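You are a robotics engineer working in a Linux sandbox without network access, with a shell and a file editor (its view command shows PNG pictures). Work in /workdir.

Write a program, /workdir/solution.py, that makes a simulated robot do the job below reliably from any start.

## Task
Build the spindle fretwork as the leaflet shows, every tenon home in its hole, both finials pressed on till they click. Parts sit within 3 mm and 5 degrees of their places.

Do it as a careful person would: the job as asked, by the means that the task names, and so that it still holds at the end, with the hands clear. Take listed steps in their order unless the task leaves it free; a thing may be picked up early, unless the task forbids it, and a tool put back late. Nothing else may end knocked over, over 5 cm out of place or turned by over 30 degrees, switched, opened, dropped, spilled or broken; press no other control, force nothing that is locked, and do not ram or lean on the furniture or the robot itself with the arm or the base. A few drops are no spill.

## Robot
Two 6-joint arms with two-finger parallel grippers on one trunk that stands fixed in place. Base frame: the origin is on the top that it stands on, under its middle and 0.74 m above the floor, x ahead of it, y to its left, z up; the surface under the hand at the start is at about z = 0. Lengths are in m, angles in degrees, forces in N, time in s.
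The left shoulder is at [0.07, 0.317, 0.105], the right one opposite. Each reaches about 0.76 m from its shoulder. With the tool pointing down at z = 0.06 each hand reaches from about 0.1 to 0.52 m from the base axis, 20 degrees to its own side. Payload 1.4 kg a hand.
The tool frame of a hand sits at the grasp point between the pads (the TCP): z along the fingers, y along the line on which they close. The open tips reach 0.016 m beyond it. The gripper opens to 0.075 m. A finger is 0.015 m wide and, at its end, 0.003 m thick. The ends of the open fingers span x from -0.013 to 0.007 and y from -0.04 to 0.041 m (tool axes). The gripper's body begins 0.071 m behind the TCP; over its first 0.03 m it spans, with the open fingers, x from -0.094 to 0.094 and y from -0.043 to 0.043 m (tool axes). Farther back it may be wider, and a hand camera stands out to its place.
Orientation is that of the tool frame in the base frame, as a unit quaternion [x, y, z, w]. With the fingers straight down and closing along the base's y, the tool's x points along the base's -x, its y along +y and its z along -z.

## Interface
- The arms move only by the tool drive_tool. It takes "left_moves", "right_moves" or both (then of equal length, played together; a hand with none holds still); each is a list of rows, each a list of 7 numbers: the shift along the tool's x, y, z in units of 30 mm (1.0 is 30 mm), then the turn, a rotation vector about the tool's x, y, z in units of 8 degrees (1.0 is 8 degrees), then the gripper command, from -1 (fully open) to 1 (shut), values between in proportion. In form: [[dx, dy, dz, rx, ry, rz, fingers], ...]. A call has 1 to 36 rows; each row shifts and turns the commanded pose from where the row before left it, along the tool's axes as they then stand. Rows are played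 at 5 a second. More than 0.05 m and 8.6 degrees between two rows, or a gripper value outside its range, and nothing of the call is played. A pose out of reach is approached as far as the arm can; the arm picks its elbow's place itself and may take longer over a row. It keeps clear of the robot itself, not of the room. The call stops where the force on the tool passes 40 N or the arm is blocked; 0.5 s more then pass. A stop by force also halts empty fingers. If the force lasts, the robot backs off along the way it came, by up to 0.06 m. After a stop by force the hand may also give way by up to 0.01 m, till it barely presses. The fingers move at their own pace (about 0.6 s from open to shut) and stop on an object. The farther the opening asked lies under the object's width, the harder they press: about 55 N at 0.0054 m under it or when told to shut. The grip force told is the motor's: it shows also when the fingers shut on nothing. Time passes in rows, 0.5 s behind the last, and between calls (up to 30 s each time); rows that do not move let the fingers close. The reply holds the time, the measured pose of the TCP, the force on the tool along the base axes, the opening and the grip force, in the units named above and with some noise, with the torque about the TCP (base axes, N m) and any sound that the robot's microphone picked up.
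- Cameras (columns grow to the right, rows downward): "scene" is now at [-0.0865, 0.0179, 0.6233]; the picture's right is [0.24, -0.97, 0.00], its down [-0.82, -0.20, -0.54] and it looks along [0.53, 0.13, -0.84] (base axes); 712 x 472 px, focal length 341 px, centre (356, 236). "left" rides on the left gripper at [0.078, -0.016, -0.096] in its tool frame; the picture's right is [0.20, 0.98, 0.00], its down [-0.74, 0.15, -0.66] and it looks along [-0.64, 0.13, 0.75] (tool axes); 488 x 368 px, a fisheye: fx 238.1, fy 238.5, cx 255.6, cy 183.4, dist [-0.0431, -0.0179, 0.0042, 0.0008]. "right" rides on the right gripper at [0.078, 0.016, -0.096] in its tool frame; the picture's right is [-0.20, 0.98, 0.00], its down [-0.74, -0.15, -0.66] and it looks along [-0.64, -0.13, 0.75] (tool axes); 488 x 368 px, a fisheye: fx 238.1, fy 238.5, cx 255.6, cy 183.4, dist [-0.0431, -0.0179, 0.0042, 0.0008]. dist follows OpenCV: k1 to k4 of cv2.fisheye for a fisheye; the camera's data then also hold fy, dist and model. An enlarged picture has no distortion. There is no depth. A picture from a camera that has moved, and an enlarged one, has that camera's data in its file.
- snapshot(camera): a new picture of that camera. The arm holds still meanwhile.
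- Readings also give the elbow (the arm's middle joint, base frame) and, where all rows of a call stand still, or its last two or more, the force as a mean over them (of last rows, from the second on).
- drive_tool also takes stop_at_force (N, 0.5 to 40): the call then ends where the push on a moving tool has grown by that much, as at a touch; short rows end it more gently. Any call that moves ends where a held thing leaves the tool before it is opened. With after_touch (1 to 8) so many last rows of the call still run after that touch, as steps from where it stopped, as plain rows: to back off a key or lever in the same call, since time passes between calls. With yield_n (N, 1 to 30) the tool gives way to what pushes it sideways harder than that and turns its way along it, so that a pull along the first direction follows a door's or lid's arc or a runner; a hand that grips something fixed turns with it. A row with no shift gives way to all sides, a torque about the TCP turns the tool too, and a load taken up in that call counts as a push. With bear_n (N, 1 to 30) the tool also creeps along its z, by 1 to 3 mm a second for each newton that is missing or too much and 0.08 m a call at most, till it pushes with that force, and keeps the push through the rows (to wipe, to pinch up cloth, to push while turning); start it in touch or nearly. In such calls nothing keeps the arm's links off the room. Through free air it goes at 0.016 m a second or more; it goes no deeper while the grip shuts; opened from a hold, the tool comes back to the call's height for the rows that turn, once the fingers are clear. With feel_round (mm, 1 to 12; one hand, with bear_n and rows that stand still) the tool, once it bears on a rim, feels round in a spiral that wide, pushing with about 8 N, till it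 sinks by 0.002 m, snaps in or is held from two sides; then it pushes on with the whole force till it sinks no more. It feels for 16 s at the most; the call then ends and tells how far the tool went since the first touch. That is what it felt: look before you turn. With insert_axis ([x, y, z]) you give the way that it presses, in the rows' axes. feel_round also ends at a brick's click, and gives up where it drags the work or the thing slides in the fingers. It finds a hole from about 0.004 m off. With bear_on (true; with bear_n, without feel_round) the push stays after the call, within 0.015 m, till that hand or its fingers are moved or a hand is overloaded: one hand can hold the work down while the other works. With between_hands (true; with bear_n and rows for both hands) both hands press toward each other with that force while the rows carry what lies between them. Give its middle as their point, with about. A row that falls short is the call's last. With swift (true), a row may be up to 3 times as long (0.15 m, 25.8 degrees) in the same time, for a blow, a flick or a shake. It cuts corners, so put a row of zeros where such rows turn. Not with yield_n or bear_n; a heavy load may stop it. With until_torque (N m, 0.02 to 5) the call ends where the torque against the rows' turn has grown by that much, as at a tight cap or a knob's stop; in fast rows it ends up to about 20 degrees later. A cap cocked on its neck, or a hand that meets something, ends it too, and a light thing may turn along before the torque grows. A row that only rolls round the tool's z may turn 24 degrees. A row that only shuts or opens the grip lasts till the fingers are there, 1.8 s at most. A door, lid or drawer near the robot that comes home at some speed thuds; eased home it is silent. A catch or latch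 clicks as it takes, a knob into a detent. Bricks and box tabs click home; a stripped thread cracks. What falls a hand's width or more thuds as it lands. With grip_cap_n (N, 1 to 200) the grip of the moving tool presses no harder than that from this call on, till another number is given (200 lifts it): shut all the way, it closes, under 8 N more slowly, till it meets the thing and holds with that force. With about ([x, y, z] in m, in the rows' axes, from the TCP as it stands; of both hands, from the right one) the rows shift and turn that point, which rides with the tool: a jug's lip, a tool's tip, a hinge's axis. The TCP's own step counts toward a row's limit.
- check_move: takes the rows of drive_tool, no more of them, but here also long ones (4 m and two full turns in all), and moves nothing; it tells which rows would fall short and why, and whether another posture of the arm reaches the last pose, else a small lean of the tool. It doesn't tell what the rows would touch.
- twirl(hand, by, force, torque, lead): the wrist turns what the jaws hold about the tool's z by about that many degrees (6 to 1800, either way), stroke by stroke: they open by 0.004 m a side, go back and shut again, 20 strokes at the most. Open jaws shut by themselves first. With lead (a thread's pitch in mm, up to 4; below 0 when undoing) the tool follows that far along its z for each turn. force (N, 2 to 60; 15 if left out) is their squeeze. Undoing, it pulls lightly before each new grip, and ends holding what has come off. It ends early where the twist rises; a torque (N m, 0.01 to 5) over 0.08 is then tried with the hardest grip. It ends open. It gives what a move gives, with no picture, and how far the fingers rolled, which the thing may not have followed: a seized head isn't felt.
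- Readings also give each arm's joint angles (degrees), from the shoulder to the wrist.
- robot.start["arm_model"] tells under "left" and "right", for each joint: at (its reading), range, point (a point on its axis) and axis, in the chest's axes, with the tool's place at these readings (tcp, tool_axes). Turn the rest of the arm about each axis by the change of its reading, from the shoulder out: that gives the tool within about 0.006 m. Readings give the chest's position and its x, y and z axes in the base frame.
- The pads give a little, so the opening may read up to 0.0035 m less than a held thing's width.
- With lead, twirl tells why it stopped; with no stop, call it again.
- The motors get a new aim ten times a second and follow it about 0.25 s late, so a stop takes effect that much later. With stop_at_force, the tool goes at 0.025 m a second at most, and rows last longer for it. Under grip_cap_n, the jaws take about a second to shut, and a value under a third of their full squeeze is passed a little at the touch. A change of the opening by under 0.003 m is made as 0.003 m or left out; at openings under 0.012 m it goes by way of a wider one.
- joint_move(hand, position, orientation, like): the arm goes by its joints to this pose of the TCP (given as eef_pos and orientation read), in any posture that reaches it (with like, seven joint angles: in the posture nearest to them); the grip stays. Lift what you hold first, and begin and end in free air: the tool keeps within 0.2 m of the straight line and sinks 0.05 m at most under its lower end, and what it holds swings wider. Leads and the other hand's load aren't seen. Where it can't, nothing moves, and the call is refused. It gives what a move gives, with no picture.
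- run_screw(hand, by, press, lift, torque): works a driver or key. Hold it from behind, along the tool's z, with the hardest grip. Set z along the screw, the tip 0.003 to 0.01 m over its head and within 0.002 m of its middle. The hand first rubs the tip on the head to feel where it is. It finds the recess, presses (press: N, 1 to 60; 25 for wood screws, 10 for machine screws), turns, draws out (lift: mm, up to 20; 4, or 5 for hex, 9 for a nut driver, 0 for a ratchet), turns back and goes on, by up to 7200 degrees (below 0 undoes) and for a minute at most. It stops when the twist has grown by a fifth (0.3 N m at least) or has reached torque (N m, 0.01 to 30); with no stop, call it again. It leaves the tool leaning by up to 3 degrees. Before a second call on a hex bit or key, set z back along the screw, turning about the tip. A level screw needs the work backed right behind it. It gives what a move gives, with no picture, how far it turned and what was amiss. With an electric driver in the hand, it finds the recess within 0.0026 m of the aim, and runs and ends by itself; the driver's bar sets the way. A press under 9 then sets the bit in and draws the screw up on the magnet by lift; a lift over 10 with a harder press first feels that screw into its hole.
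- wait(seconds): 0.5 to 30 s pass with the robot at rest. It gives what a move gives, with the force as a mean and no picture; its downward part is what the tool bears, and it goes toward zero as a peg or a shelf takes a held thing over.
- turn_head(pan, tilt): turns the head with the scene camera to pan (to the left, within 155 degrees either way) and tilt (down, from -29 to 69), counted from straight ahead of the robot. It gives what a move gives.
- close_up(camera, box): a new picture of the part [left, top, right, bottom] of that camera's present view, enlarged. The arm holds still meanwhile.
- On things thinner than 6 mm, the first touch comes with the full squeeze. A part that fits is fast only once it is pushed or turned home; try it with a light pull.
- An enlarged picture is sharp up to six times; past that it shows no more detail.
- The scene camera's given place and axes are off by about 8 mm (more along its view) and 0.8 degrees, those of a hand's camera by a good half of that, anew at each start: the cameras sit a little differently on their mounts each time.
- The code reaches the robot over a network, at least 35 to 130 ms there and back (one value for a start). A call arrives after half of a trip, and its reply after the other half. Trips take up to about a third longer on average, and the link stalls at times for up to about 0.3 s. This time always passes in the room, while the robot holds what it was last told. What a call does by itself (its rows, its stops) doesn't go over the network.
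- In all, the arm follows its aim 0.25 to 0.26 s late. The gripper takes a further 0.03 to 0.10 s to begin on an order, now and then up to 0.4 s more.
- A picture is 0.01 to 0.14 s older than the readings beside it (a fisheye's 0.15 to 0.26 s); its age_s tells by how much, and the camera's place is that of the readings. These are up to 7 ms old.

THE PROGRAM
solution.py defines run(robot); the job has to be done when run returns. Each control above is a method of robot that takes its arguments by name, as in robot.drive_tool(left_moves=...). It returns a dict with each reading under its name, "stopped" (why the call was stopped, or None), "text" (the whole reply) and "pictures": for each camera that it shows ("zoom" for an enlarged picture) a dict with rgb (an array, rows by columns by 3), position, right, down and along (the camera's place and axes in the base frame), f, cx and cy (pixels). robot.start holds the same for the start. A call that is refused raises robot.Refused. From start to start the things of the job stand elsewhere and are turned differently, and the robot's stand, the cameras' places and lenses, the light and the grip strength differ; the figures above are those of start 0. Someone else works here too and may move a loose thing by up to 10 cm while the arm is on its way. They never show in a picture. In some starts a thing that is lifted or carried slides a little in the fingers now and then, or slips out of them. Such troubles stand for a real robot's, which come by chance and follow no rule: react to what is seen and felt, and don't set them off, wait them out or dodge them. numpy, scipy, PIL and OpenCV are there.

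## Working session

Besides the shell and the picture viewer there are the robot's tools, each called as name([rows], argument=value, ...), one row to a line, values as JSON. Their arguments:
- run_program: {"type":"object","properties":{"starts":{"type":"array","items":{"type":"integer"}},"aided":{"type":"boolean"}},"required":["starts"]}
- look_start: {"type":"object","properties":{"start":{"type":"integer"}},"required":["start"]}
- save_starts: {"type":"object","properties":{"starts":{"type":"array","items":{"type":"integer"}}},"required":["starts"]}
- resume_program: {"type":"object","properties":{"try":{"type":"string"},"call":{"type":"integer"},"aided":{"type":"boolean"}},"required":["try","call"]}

Start 0 reads:
clock: 0.0
left_eef_pos: [0.159, 0.5383, 0.1386]
left_orientation: [-0.002, 1.0, 0.003, 0.0]
left_ft_force: [0.9, -0.6, -0.8]
left_wrist_torque: [-0.01, -0.05, -0.01]
left_finger_gap: 0.0751
left_grip_force: 0.1
left_joint angles: [-59.0, 1.1, 0.0, 100.4, 78.3, 90.2, -58.8]
left_elbow: [0.0731, 0.3208, 0.3688]
right_eef_pos: [0.3987, -0.2982, 0.1308]
right_orientation: [0.001, 1.0, 0.002, 0.001]
right_ft_force: [-0.3, 0.5, -0.4]
right_wrist_torque: [-0.01, 0.01, 0.0]
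right_finger_gap: 0.0751
right_grip_force: 0.0
right_joint angles: [0.2, 24.9, 0.0, 72.8, 82.2, 89.8, 0.3]
right_elbow: [0.191, -0.3, 0.3439]
chest position: [-0.0, 0.0001, 0.105]
chest axes: [[1.0, 0.0, 0.0], [0.0, 1.0, 0.0], [0.0, 0.0, 1.0]]
head pan, tilt: [13.7, 57.0]
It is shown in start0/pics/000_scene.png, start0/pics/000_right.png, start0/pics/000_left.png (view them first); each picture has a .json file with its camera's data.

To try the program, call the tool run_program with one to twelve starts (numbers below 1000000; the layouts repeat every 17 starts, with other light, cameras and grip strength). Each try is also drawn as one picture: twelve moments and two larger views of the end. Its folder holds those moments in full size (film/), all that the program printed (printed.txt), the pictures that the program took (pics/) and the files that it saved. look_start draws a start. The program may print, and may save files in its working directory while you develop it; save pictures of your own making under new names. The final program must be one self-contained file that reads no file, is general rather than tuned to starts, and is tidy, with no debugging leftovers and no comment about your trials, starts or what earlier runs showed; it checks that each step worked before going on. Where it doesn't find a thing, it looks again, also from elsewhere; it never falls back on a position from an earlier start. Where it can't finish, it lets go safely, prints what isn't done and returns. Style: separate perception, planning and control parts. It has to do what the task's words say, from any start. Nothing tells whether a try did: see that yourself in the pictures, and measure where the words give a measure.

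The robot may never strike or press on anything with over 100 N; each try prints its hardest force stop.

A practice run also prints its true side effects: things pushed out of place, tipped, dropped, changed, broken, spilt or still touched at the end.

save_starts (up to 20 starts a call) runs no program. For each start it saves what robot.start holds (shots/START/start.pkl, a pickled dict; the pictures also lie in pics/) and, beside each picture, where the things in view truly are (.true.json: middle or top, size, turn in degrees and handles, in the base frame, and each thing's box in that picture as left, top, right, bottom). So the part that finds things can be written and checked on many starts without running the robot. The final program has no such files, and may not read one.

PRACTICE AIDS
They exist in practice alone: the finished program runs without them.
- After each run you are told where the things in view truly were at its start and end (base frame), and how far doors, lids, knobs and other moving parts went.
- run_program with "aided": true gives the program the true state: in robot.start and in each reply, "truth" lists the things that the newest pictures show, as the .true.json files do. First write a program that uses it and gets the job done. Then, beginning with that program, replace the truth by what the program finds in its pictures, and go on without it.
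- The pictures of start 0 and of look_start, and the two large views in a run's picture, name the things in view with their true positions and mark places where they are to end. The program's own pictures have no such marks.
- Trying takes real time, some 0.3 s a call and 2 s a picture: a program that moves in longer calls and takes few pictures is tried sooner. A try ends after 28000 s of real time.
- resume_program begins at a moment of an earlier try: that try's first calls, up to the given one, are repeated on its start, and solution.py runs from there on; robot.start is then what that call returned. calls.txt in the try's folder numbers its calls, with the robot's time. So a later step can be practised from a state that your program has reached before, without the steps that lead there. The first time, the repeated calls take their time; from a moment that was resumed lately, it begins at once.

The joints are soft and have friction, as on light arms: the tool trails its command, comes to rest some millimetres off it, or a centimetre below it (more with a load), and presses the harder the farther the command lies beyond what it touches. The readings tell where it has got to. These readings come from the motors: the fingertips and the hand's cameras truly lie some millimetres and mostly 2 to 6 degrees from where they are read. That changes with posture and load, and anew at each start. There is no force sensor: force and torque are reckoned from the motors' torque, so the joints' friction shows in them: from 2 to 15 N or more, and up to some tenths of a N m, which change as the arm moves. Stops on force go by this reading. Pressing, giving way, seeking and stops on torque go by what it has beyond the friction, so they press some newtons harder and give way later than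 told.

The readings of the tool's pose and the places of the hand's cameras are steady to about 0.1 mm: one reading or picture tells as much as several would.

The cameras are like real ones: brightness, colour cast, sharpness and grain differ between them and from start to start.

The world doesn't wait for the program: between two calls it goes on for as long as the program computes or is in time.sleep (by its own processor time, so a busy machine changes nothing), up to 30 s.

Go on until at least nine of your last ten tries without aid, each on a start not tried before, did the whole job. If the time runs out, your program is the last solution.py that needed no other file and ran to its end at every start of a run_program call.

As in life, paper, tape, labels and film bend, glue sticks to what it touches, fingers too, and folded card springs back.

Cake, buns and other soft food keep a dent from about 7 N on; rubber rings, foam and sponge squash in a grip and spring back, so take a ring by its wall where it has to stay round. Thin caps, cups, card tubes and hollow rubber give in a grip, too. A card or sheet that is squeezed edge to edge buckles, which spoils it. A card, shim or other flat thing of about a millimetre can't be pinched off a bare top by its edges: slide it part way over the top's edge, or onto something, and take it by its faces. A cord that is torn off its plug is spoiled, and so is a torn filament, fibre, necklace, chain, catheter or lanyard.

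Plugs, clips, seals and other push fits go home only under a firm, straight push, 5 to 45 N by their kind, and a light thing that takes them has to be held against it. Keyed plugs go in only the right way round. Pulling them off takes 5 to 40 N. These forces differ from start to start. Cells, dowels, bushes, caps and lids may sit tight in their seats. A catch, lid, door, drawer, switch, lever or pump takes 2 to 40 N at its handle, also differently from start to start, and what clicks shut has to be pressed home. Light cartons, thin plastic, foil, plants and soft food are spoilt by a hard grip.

```bash
cd /workdir; ls -laR . | head -50; for f in start0/pics/*.json; do echo $f; cat $f; echo; done; nproc; free -g; python3 -V; pip list 2>/dev/null
```

```text
.:
total 16
drwxr-xr-x  4 agent agent 4096 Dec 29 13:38 .
drwxr-xr-x 22 root  root  4096 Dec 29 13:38 ..
drwxr-xr-x  2 agent agent 4096 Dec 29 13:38 pics
drwxr-xr-x  3 agent agent 4096 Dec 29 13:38 start0

./pics:
total 8
drwxr-xr-x 2 agent agent 4096 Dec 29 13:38 .
drwxr-xr-x 4 agent agent 4096 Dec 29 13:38 ..

./start0:
total 12
drwxr-xr-x 3 agent agent 4096 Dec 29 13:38 .
drwxr-xr-x 4 agent agent 4096 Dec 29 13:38 ..
drwxr-xr-x 2 agent agent 4096 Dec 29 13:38 pics

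./start0/pics:
total 1040
drwxr-xr-x 2 agent agent   4096 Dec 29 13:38 .
drwxr-xr-x 3 agent agent   4096 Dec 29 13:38 ..
-rw-r--r-- 1 agent agent    273 Jan  1  1970 000_left.json
-rw-r--r-- 1 agent agent 215201 Jan  1  1970 000_left.png
-rw-r--r-- 1 agent agent    275 Jan  1  1970 000_right.json
-rw-r--r-- 1 agent agent 255112 Jan  1  1970 000_right.png
-rw-r--r-- 1 agent agent    199 Jan  1  1970 000_scene.json
-rw-r--r-- 1 agent agent 565602 Jan  1  1970 000_scene.png
start0/pics/000_left.json
{"position": [0.081, 0.5219, 0.2349], "right": [-0.2063, 0.9785, 0.0031], "down": [0.7384, 0.1537, 0.6567], "along": [0.642, 0.1378, -0.7542], "f": 238.1, "cx": 255.6, "cy": 183.4, "fy": 238.5, "dist": [-0.0431, -0.0179, 0.0042, 0.0008], "model": "fisheye", "age_s": 0.201}
start0/pics/000_right.json
{"position": [0.3213, -0.282, 0.2275], "right": [0.2046, 0.9789, 0.0009], "down": [0.7367, -0.1545, 0.6583], "along": [0.6446, -0.134, -0.7527], "f": 238.1, "cx": 255.6, "cy": 183.4, "fy": 238.5, "dist": [-0.0431, -0.0179, 0.0042, 0.0008], "model": "fisheye", "age_s": 0.249}
start0/pics/000_scene.json
{"position": [-0.0865, 0.0179, 0.6233], "right": [0.2365, -0.9716, 0.0], "down": [-0.8151, -0.1984, -0.5443], "along": [0.5289, 0.1287, -0.8389], "f": 341.0, "cx": 356.0, "cy": 236.0, "age_s": 0.036}
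2
               total        used        free      shared  buff/cache   available
Mem:               3           0           3           0           0           3
Swap:              0           0           0
Python 3.13.15
```

View /workdir/start0/pics/000_scene.png

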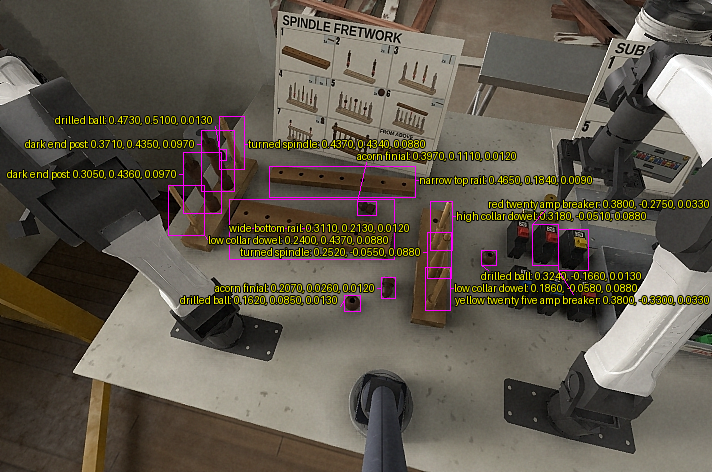

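View /workdir/start0/pics/000_right.png

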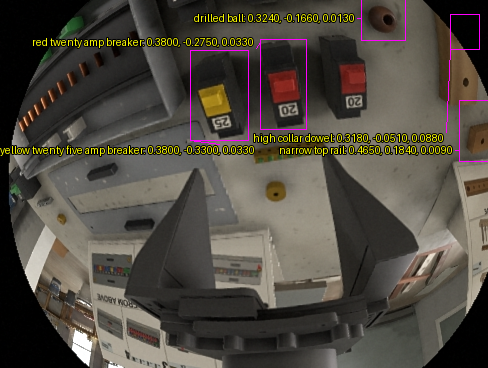

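View /workdir/start0/pics/000_left.png

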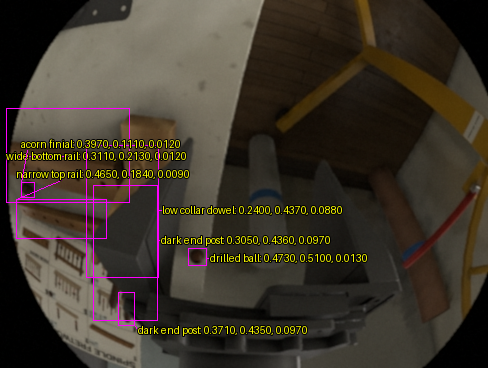

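save_starts(starts=[0,1,2,3,4,5,6,7,8,9,10,11,12,13,14,15,16])

```text
shots/0: start.pkl, pics/000_scene.true.json, pics/000_right.true.json, pics/000_left.true.json
shots/1: start.pkl, pics/000_scene.true.json, pics/000_right.true.json, pics/000_left.true.json
shots/2: start.pkl, pics/000_scene.true.json, pics/000_right.true.json, pics/000_left.true.json
shots/3: start.pkl, pics/000_scene.true.json, pics/000_right.true.json, pics/000_left.true.json
shots/4: start.pkl, pics/000_scene.true.json, pics/000_right.true.json, pics/000_left.true.json
shots/5: start.pkl, pics/000_scene.true.json, pics/000_right.true.json, pics/000_left.true.json
shots/6: start.pkl, pics/000_scene.true.json, pics/000_right.true.json, pics/000_left.true.json
shots/7: start.pkl, pics/000_scene.true.json, pics/000_right.true.json, pics/000_left.true.json
shots/8: start.pkl, pics/000_scene.true.json, pics/000_right.true.json, pics/000_left.true.json
shots/9: start.pkl, pics/000_scene.true.json, pics/000_right.true.json, pics/000_left.true.json
shots/10: start.pkl, pics/000_scene.true.json, pics/000_right.true.json, pics/000_left.true.json
shots/11: start.pkl, pics/000_scene.true.json, pics/000_right.true.json, pics/000_left.true.json
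shots/12: start.pkl, pics/000_scene.true.json, pics/000_right.true.json, pics/000_left.true.json
shots/13: start.pkl, pics/000_scene.true.json, pics/000_right.true.json, pics/000_left.true.json
shots/14: start.pkl, pics/000_scene.true.json, pics/000_right.true.json, pics/000_left.true.json
shots/15: start.pkl, pics/000_scene.true.json, pics/000_right.true.json, pics/000_left.true.json
shots/16: start.pkl, pics/000_scene.true.json, pics/000_right.true.json, pics/000_left.true.json
```

```bash
cd /workdir; python3 -c "
import numpy, scipy, cv2, PIL
print(numpy.__version__, scipy.__version__, cv2.__version__, PIL.__version__)
"; python3 -c "import matplotlib" ; python3 -c "import torch"; python3 -c "import sklearn"; python3 -c "import mujoco"; python3 -c "import numba"; which gcc g++ cc; lscpu | head -30
```

```text
2.3.5 1.16.1 4.12.0 12.3.0Traceback (most recent call last):
  File "<string>", line 1, in <module>
    import matplotlib
ModuleNotFoundError: No module named 'matplotlib'
Traceback (most recent call last):
  File "<string>", line 1, in <module>
    import torch
ModuleNotFoundError: No module named 'torch'
Traceback (most recent call last):
  File "<string>", line 1, in <module>
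    import sklearn
ModuleNotFoundError: No module named 'sklearn'
Traceback (most recent call last):
  File "<string>", line 1, in <module>
    import numba
ModuleNotFoundError: No module named 'numba'
which: no gcc in (/usr/local/sbin:/usr/local/bin:/usr/sbin:/usr/bin:/sbin:/bin)
which: no g++ in (/usr/local/sbin:/usr/local/bin:/usr/sbin:/usr/bin:/sbin:/bin)
which: no cc in (/usr/local/sbin:/usr/local/bin:/usr/sbin:/usr/bin:/sbin:/bin)
bash: lscpu: command not found
```

```bash
cd /workdir; ls shots/0 shots/0/pics; cat shots/0/pics/000_scene.true.json; echo; python3 - <<'E'
import pickle
d=pickle.load(open('shots/0/start.pkl','rb'))
for k,v in d.items():
    if k=='pictures':
        for c,p in v.items():
            print(c,{a:(b if a!='rgb' else b.shape) for a,b in p.items()})
    else: print(k,':',v)
E
```

```text
shots/0:
pics
start.pkl

shots/0/pics:
000_left.json
000_left.png
000_left.true.json
000_right.json
000_right.png
000_right.true.json
000_scene.json
000_scene.png
000_scene.true.json
{"time_s": 0.0, "things": [{"name": "wide bottom rail", "centre": [0.311, 0.213, 0.012], "size": [0.35, 0.07, 0.024], "yaw": -89.0, "tilt": 0, "foot_top_z": [0.0, 0.024], "box": [229, 199, 394, 259]}, {"name": "dark end post", "centre": [0.305, 0.436, 0.097], "size": [0.028, 0.028, 0.179], "yaw": -91.0, "tilt": 0, "foot_top_z": [0.007, 0.186], "box": [183, 152, 221, 213]}, {"name": "low collar dowel", "centre": [0.186, -0.058, 0.088], "size": [0.019, 0.019, 0.162], "yaw": -87.0, "tilt": 0, "foot_top_z": [0.007, 0.169], "box": [425, 267, 450, 310]}, {"name": "turned spindle", "centre": [0.437, 0.434, 0.088], "size": [0.023, 0.023, 0.162], "yaw": -91.0, "tilt": 0, "foot_top_z": [0.007, 0.169], "box": [219, 116, 244, 169]}, {"name": "high collar dowel", "centre": [0.318, -0.051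, 0.088], "size": [0.019, 0.019, 0.162], "yaw": -87.0, "tilt": 0, "foot_top_z": [0.007, 0.169], "box": [430, 201, 452, 250]}, {"name": "turned spindle", "centre": [0.252, -0.055, 0.088], "size": [0.023, 0.023, 0.162], "yaw": -87.0, "tilt": 0, "foot_top_z": [0.007, 0.169], "box": [427, 232, 451, 278]}, {"name": "low collar dowel", "centre": [0.24, 0.437, 0.088], "size": [0.019, 0.019, 0.162], "yaw": -91.0, "tilt": 0, "foot_top_z": [0.007, 0.169], "box": [168, 185, 204, 235]}, {"name": "dark end post", "centre": [0.371, 0.435, 0.097], "size": [0.028, 0.028, 0.179], "yaw": -91.0, "tilt": 0, "foot_top_z": [0.007, 0.186], "box": [201, 130, 234, 191]}, {"name": "drilled ball", "centre": [0.473, 0.51, 0.013], "size": [0.028, 0.028, 0.026], "yaw": 109.0, "tilt": 0, "foot_top_z": [0.0, 0.026], "box": [219, 149, 226, 160]}, {"name": "drilled ball", "centre": [0.324, -0.166, 0.013], "size": [0.028, 0.028, 0.026], "yaw": 67.0, "tilt": 0, "foot_top_z": [0.0, 0.026], "box": [481, 250, 496, 265]}, {"name": "drilled ball", "centre": [0.162, 0.085, 0.013], "size": [0.028, 0.028, 0.026], "yaw": 66.0, "tilt": 0, "foot_top_z": [0.0, 0.026], "box": [344, 295, 360, 311]}, {"name": "narrow top rail", "centre": [0.465, 0.184, 0.009], "size": [0.35, 0.04, 0.018], "yaw": -84.0, "tilt": 0, "foot_top_z": [0.0, 0.018], "box": [269, 166, 415, 197]}, {"name": "acorn finial", "centre": [0.207, 0.026, 0.012], "size": [0.024, 0.024, 0.041], "yaw": 179.0, "tilt": 90, "foot_top_z": [0.0, 0.024], "box": [381, 277, 395, 298]}, {"name": "acorn finial", "centre": [0.397, 0.111, 0.012], "size": [0.024, 0.024, 0.041], "yaw": 74.0, "tilt": 90, "foot_top_z": [0.0, 0.024], "box": [357, 201, 376, 215]}, {"name": "red twenty amp breaker", "centre": [0.38, -0.275, 0.033], "size": [0.024, 0.074, 0.066], "yaw": -90.0, "tilt":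 0, "foot_top_z": [0.0, 0.066], "box": [532, 224, 558, 265]}, {"name": "yellow twenty five amp breaker", "centre": [0.38, -0.33, 0.033], "size": [0.024, 0.074, 0.066], "yaw": -90.0, "tilt": 0, "foot_top_z": [0.0, 0.066], "box": [558, 229, 588, 270]}]}
stopped : None
text : clock: 0.0
left_eef_pos: [0.159, 0.5383, 0.1386]
left_orientation: [-0.002, 1.0, 0.003, 0.0]
left_ft_force: [0.9, -0.6, -0.8]
left_wrist_torque: [-0.01, -0.05, -0.01]
left_finger_gap: 0.0751
left_grip_force: 0.1
left_joint angles: [-59.0, 1.1, 0.0, 100.4, 78.3, 90.2, -58.8]
left_elbow: [0.0731, 0.3208, 0.3688]
right_eef_pos: [0.3987, -0.2982, 0.1308]
right_orientation: [0.001, 1.0, 0.002, 0.001]
right_ft_force: [-0.3, 0.5, -0.4]
right_wrist_torque: [-0.01, 0.01, 0.0]
right_finger_gap: 0.0751
right_grip_force: 0.0
right_joint angles: [0.2, 24.9, 0.0, 72.8, 82.2, 89.8, 0.3]
right_elbow: [0.191, -0.3, 0.3439]
chest position: [-0.0, 0.0001, 0.105]
chest axes: [[1.0, 0.0, 0.0], [0.0, 1.0, 0.0], [0.0, 0.0, 1.0]]
head pan, tilt: [13.7, 57.0]
clock : 0.0
left_eef_pos : [0.159, 0.5383, 0.1386]
left_orientation : [-0.002, 1.0, 0.003, 0.0]
left_ft_force : [0.9, -0.6, -0.8]
left_wrist_torque : [-0.01, -0.05, -0.01]
left_finger_gap : 0.0751
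left_grip_force : 0.1
left_joint angles : [-59.0, 1.1, 0.0, 100.4, 78.3, 90.2, -58.8]
left_elbow : [0.0731, 0.3208, 0.3688]
right_eef_pos : [0.3987, -0.2982, 0.1308]
right_orientation : [0.001, 1.0, 0.002, 0.001]
right_ft_force : [-0.3, 0.5, -0.4]
right_wrist_torque : [-0.01, 0.01, 0.0]
right_finger_gap : 0.0751
right_grip_force : 0.0
right_joint angles : [0.2, 24.9, 0.0, 72.8, 82.2, 89.8, 0.3]
right_elbow : [0.191, -0.3, 0.3439]
chest position : [-0.0, 0.0001, 0.105]
chest axes : [[1.0, 0.0, 0.0], [0.0, 1.0, 0.0], [0.0, 0.0, 1.0]]
head pan, tilt : [13.7, 57.0]
scene {'position': array([-0.0865,  0.0179,  0.6233]), 'right': array([ 0.2365, -0.9716,  0.    ]), 'down': array([-0.8151, -0.1984, -0.5443]), 'along': array([ 0.5289,  0.1287, -0.8389]), 'f': 341.0, 'cx': 356.0, 'cy': 236.0, 'age_s': 0.036, 'rgb': (472, 712, 3)}
right {'position': array([ 0.3213, -0.282 ,  0.2275]), 'right': array([2.046e-01, 9.789e-01, 9.000e-04]), 'down': array([ 0.7367, -0.1545,  0.6583]), 'along': array([ 0.6446, -0.134 , -0.7527]), 'f': 238.1, 'cx': 255.6, 'cy': 183.4, 'fy': 238.5, 'dist': array([-0.0431, -0.0179,  0.0042,  0.0008]), 'model': 'fisheye', 'age_s': 0.249, 'rgb': (368, 488, 3)}
left {'position': array([0.081 , 0.5219, 0.2349]), 'right': array([-0.2063,  0.9785,  0.0031]), 'down': array([0.7384, 0.1537, 0.6567]), 'along': array([ 0.642 ,  0.1378, -0.7542]), 'f': 238.1, 'cx': 255.6, 'cy': 183.4, 'fy': 238.5, 'dist': array([-0.0431, -0.0179,  0.0042,  0.0008]), 'model': 'fisheye', 'age_s': 0.201, 'rgb': (368, 488, 3)}
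arm_model : {'left': {'at': [-58.98, 1.06, 0.0, 100.43, 78.25, 90.2, -58.82], 'range': [[-148.0, 173.0], [-88.0, 118.0], [0.0, 0.0], [2.0, 175.0], [-88.0, 88.0], [2.0, 178.0], [-118.0, 118.0]], 'point': [[0.06, 0.3, -0.0409], [0.0703, 0.3171, 0.0], [0.0703, 0.3171, 0.0], [0.0728, 0.3213, 0.264], [0.2027, 0.5373, 0.274], [0.2232, 0.5715, 0.2002], [0.2029, 0.5378, 0.1647]], 'axis': [[0.0, 0.0, -1.0], [-0.857, 0.5153, 0.0], [0.0, 0.0, 0.0], [-0.857, 0.5153, 0.0], [-0.857, 0.5153, 0.0], [0.5153, 0.857, 0.0045], [0.0007, -0.0057, 1.0]], 'slides': [False, False, False, False, False, False, False], 'tcp': [0.1588, 0.5384, 0.0337], 'tool_axes': [[-1.0, -0.0028, 0.0007], [-0.0028, 1.0, 0.0057], [-0.0007, 0.0057, -1.0]]}, 'right': {'at': [0.19, 24.93, 0.0, 72.76, 82.2, 89.85, 0.34], 'range': [[-148.0, 173.0], [-88.0, 118.0], [0.0, 0.0], [2.0, 175.0], [-88.0, 88.0], [2.0, 178.0], [-118.0, 118.0]], 'point': [[0.06, -0.3, -0.0409], [0.08, -0.2999, 0.0], [0.08, -0.2999, 0.0], [0.1913, -0.2995, 0.2394], [0.4421, -0.2987, 0.2661], [0.4817, -0.2986, 0.1922], [0.4423, -0.2986, 0.1568]], 'axis': [[0.0, 0.0, 1.0], [-0.0034, 1.0, 0.0], [0.0, 0.0, 0.0], [-0.0034, 1.0, 0.0], [-0.0034, 1.0, 0.0], [-1.0, -0.0034, -0.0019], [0.0019, 0.0027, -1.0]], 'slides': [False, False, False, False, False, False, False], 'tcp': [0.3986, -0.2982, 0.0257], 'tool_axes': [[-1.0, 0.0026, -0.0019], [0.0026, 1.0, 0.0027], [0.0019, 0.0027, -1.0]]}}
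```

View /workdir/shots/0/pics/000_scene.png

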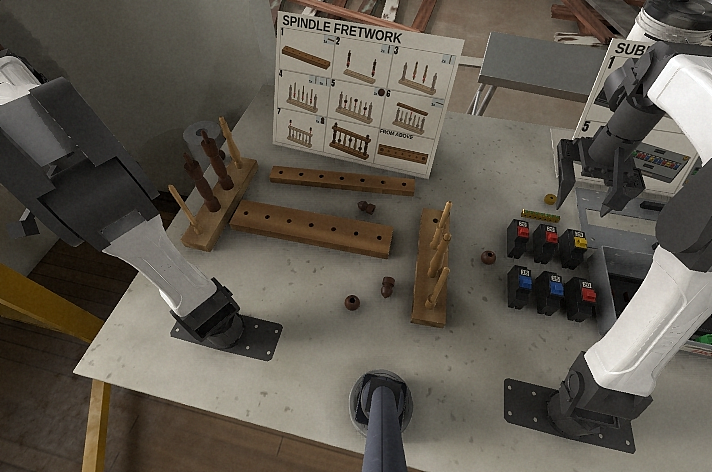

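```bash
cd /workdir; cat > solution.py <<'E'
import numpy as np
from PIL import Image
def run(robot):
    def z(name, box):
        r = robot.close_up(camera="scene", box=box)
        p = r["pictures"]["zoom"]
        print(name, p["rgb"].shape, {k:v for k,v in p.items() if k!="rgb"})
        Image.fromarray(p["rgb"]).save(name+".png")
    z("leaf", [260,0,480,190])
    z("leaf_a", [270,20,390,100])
    z("leaf_b", [350,30,470,110])
    z("leaf_c", [265,70,385,150])
    z("leaf_d", [340,90,460,180])
    z("rackL", [150,100,300,260])
    z("rackR", [340,180,510,340])
    z("rails", [220,150,430,270])
    print(robot.start.keys())
    print([a for a in dir(robot) if not a.startswith("_")])
E
python3 - <<'E'
from PIL import Image
ims=[Image.open(f'/workdir/shots/{i}/pics/000_scene.png') for i in range(17)]
for k in range(3):
    W=Image.new('RGB',(712*2,472*3))
    for j,im in enumerate(ims[k*6:k*6+6]):
        W.paste(im,((j%2)*712,(j//2)*472))
    W.save(f'/workdir/pics/all{k}.png')
E
```

```text
(no output)
```

run_program(starts=[0])

```text
start 0: the program ran to its end; ended at 2 s after 8 calls; force stops 0; side effects: none; picture: runs/002_start0/film.png
truly, at the start (base frame, m): wide bottom rail middle [0.311, 0.213, 0.012], turned -89.0 degrees; dark end post middle [0.305, 0.436, 0.097], turned -91.0 degrees; low collar dowel middle [0.186, -0.058, 0.088], turned -87.0 degrees; turned spindle middle [0.437, 0.434, 0.088], turned -91.0 degrees; high collar dowel middle [0.318, -0.051, 0.088], turned -87.0 degrees; turned spindle middle [0.252, -0.055, 0.088], turned -87.0 degrees; low collar dowel middle [0.24, 0.437, 0.088], turned -91.0 degrees; dark end post middle [0.371, 0.435, 0.097], turned -91.0 degrees; drilled ball middle [0.473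, 0.51, 0.013], turned 109.0 degrees; drilled ball middle [0.324, -0.166, 0.013], turned 67.0 degrees; drilled ball middle [0.162, 0.085, 0.013], turned 66.0 degrees; narrow top rail middle [0.465, 0.184, 0.009], turned -84.0 degrees; acorn finial middle [0.207, 0.026, 0.012], turned 179.0 degrees; acorn finial middle [0.397, 0.111, 0.012], turned 74.0 degrees; red twenty amp breaker middle [0.38, -0.275, 0.033], turned -90.0 degrees; yellow twenty five amp breaker middle [0.38, -0.33, 0.033], turned -90.0 degrees
truly, at the end (base frame, m): wide bottom rail middle [0.311, 0.213, 0.012], turned -89.0 degrees; dark end post middle [0.305, 0.436, 0.097], turned -91.0 degrees; low collar dowel middle [0.186, -0.058, 0.088], turned -87.0 degrees; turned spindle middle [0.437, 0.434, 0.088], turned -91.0 degrees; high collar dowel middle [0.318, -0.051, 0.088], turned -87.0 degrees; turned spindle middle [0.252, -0.055, 0.088], turned -87.0 degrees; low collar dowel middle [0.24, 0.437, 0.088], turned -91.0 degrees; dark end post middle [0.371, 0.435, 0.097], turned -91.0 degrees; drilled ball middle [0.473, 0.51, 0.013], turned 109.0 degrees; drilled ball middle [0.324, -0.166, 0.013], turned 67.0 degrees; drilled ball middle [0.162, 0.085, 0.013], turned 66.0 degrees; narrow top rail middle [0.465, 0.184, 0.009], turned -84.0 degrees; acorn finial middle [0.207, 0.026, 0.012], turned 179.0 degrees; acorn finial middle [0.397, 0.111, 0.012], turned 74.0 degrees; red twenty amp breaker middle [0.38, -0.275, 0.033], turned -90.0 degrees; yellow twenty five amp breaker middle [0.38, -0.33, 0.033], turned -90.0 degrees
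(472, 712, 3) {'position': array([-0.0865,  0.0179,  0.6233]), 'right': array([ 0.2365, -0.9716,  0.    ]), 'down': array([-0.8151, -0.1984, -0.5443]), 'along': array([ 0.5289,  0.1287, -0.8389]), 'f': 847.2, 'cx': 321.2, 'cy': 586.3, 'age_s': 0.049}
leaf_a (472, 712, 3) {'position': array([-0.0865,  0.0179,  0.6233]), 'right': array([ 0.2365, -0.9716,  0.    ]), 'down': array([-0.8151, -0.1984, -0.5443]), 'along': array([ 0.5289,  0.1287, -0.8389]), 'f': 2012.2, 'cx': 509.4, 'cy': 1274.4, 'age_s': 0.032}
leaf_b (472, 712, 3) {'position': array([-0.0865,  0.0179,  0.6233]), 'right': array([ 0.2365, -0.9716,  0.    ]), 'down': array([-0.8151, -0.1984, -0.5443]), 'along': array([ 0.5289,  0.1287, -0.8389]), 'f': 2012.2, 'cx': 37.4, 'cy': 1215.4, 'age_s': 0.051}
leaf_c (472, 712, 3) {'position': array([-0.0865,  0.0179,  0.6233]), 'right': array([ 0.2365, -0.9716,  0.    ]), 'down': array([-0.8151, -0.1984, -0.5443]), 'along': array([ 0.5289,  0.1287, -0.8389]), 'f': 2012.2, 'cx': 538.9, 'cy': 979.4, 'age_s': 0.047}
leaf_d (472, 712, 3) {'position': array([-0.0865,  0.0179,  0.6233]), 'right': array([ 0.2365, -0.9716,  0.    ]), 'down': array([-0.8151, -0.1984, -0.5443]), 'along': array([ 0.5289,  0.1287, -0.8389]), 'f': 1788.6, 'cx': 125.2, 'cy': 765.7, 'age_s': 0.053}
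rackL (472, 712, 3) {'position': array([-0.0865,  0.0179,  0.6233]), 'right': array([ 0.2365, -0.9716,  0.    ]), 'down': array([-0.8151, -0.1984, -0.5443]), 'along': array([ 0.5289,  0.1287, -0.8389]), 'f': 1006.1, 'cx': 742.5, 'cy': 401.2, 'age_s': 0.049}
rackR (472, 712, 3) {'position': array([-0.0865,  0.0179,  0.6233]), 'right': array([ 0.2365, -0.9716,  0.    ]), 'down': array([-0.8151, -0.1984, -0.5443]), 'along': array([ 0.5289,  0.1287, -0.8389]), 'f': 1006.1, 'cx': 152.5, 'cy': 165.2, 'age_s': 0.045}
rails (472, 712, 3) {'position': array([-0.0865,  0.0179,  0.6233]), 'right': array([ 0.2365, -0.9716,  0.    ]), 'down': array([-0.8151, -0.1984, -0.5443]), 'along': array([ 0.5289,  0.1287, -0.8389]), 'f': 1156.3, 'cx': 461.1, 'cy': 324.2, 'age_s': 0.051}
dict_keys(['stopped', 'text', 'clock', 'left_eef_pos', 'left_orientation', 'left_ft_force', 'left_wrist_torque', 'left_finger_gap', 'left_grip_force', 'left_joint angles', 'left_elbow', 'right_eef_pos', 'right_orientation', 'right_ft_force', 'right_wrist_torque', 'right_finger_gap', 'right_grip_force', 'right_joint angles', 'right_elbow', 'chest position', 'chest axes', 'head pan, tilt', 'pictures', 'arm_model'])
['Refused', 'start']
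```

```bash
cd /workdir; ls -R runs/002_start0 | head -60; cat runs/002_start0/calls.txt; python3 - <<'E'
from PIL import Image
d='/workdir/runs/002_start0/'
W=Image.new('RGB',(712*2,472*2))
for j,n in enumerate(['leaf_a','leaf_b','leaf_c','leaf_d']):
    W.paste(Image.open(d+n+'.png'),((j%2)*712,(j//2)*472))
W.save('/workdir/pics/l.png')
W=Image.new('RGB',(712*2,472*2))
for j,n in enumerate(['leaf','rackL','rackR','rails']):
    W.paste(Image.open(d+n+'.png'),((j%2)*712,(j//2)*472))
W.save('/workdir/pics/m.png')
E
```

```text
runs/002_start0:
calls.txt
film
film.png
leaf.png
leaf_a.png
leaf_b.png
leaf_c.png
leaf_d.png
pics
printed.txt
rackL.png
rackR.png
rails.png
solution.py

runs/002_start0/film:
00_0s.png
01_0s.png
02_0s.png
03_0s.png
04_0s.png
05_0s.png
06_2s.png
07_2s.png
08_2s.png
09_2s.png
10_2s.png
11_2s.png

runs/002_start0/pics:
000_left.json
000_left.png
000_right.json
000_right.png
000_scene.json
000_scene.png
001_zoom.json
001_zoom.png
002_zoom.json
002_zoom.png
003_zoom.json
003_zoom.png
004_zoom.json
004_zoom.png
005_zoom.json
005_zoom.png
006_zoom.json
006_zoom.png
007_zoom.json
007_zoom.png
008_zoom.json
008_zoom.png
1 0.1 s close_up
2 0.4 s close_up
3 0.8 s close_up
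4 1.1 s close_up
5 1.4 s close_up
6 1.8 s close_up
7 2.1 s close_up
8 2.4 s close_up
```

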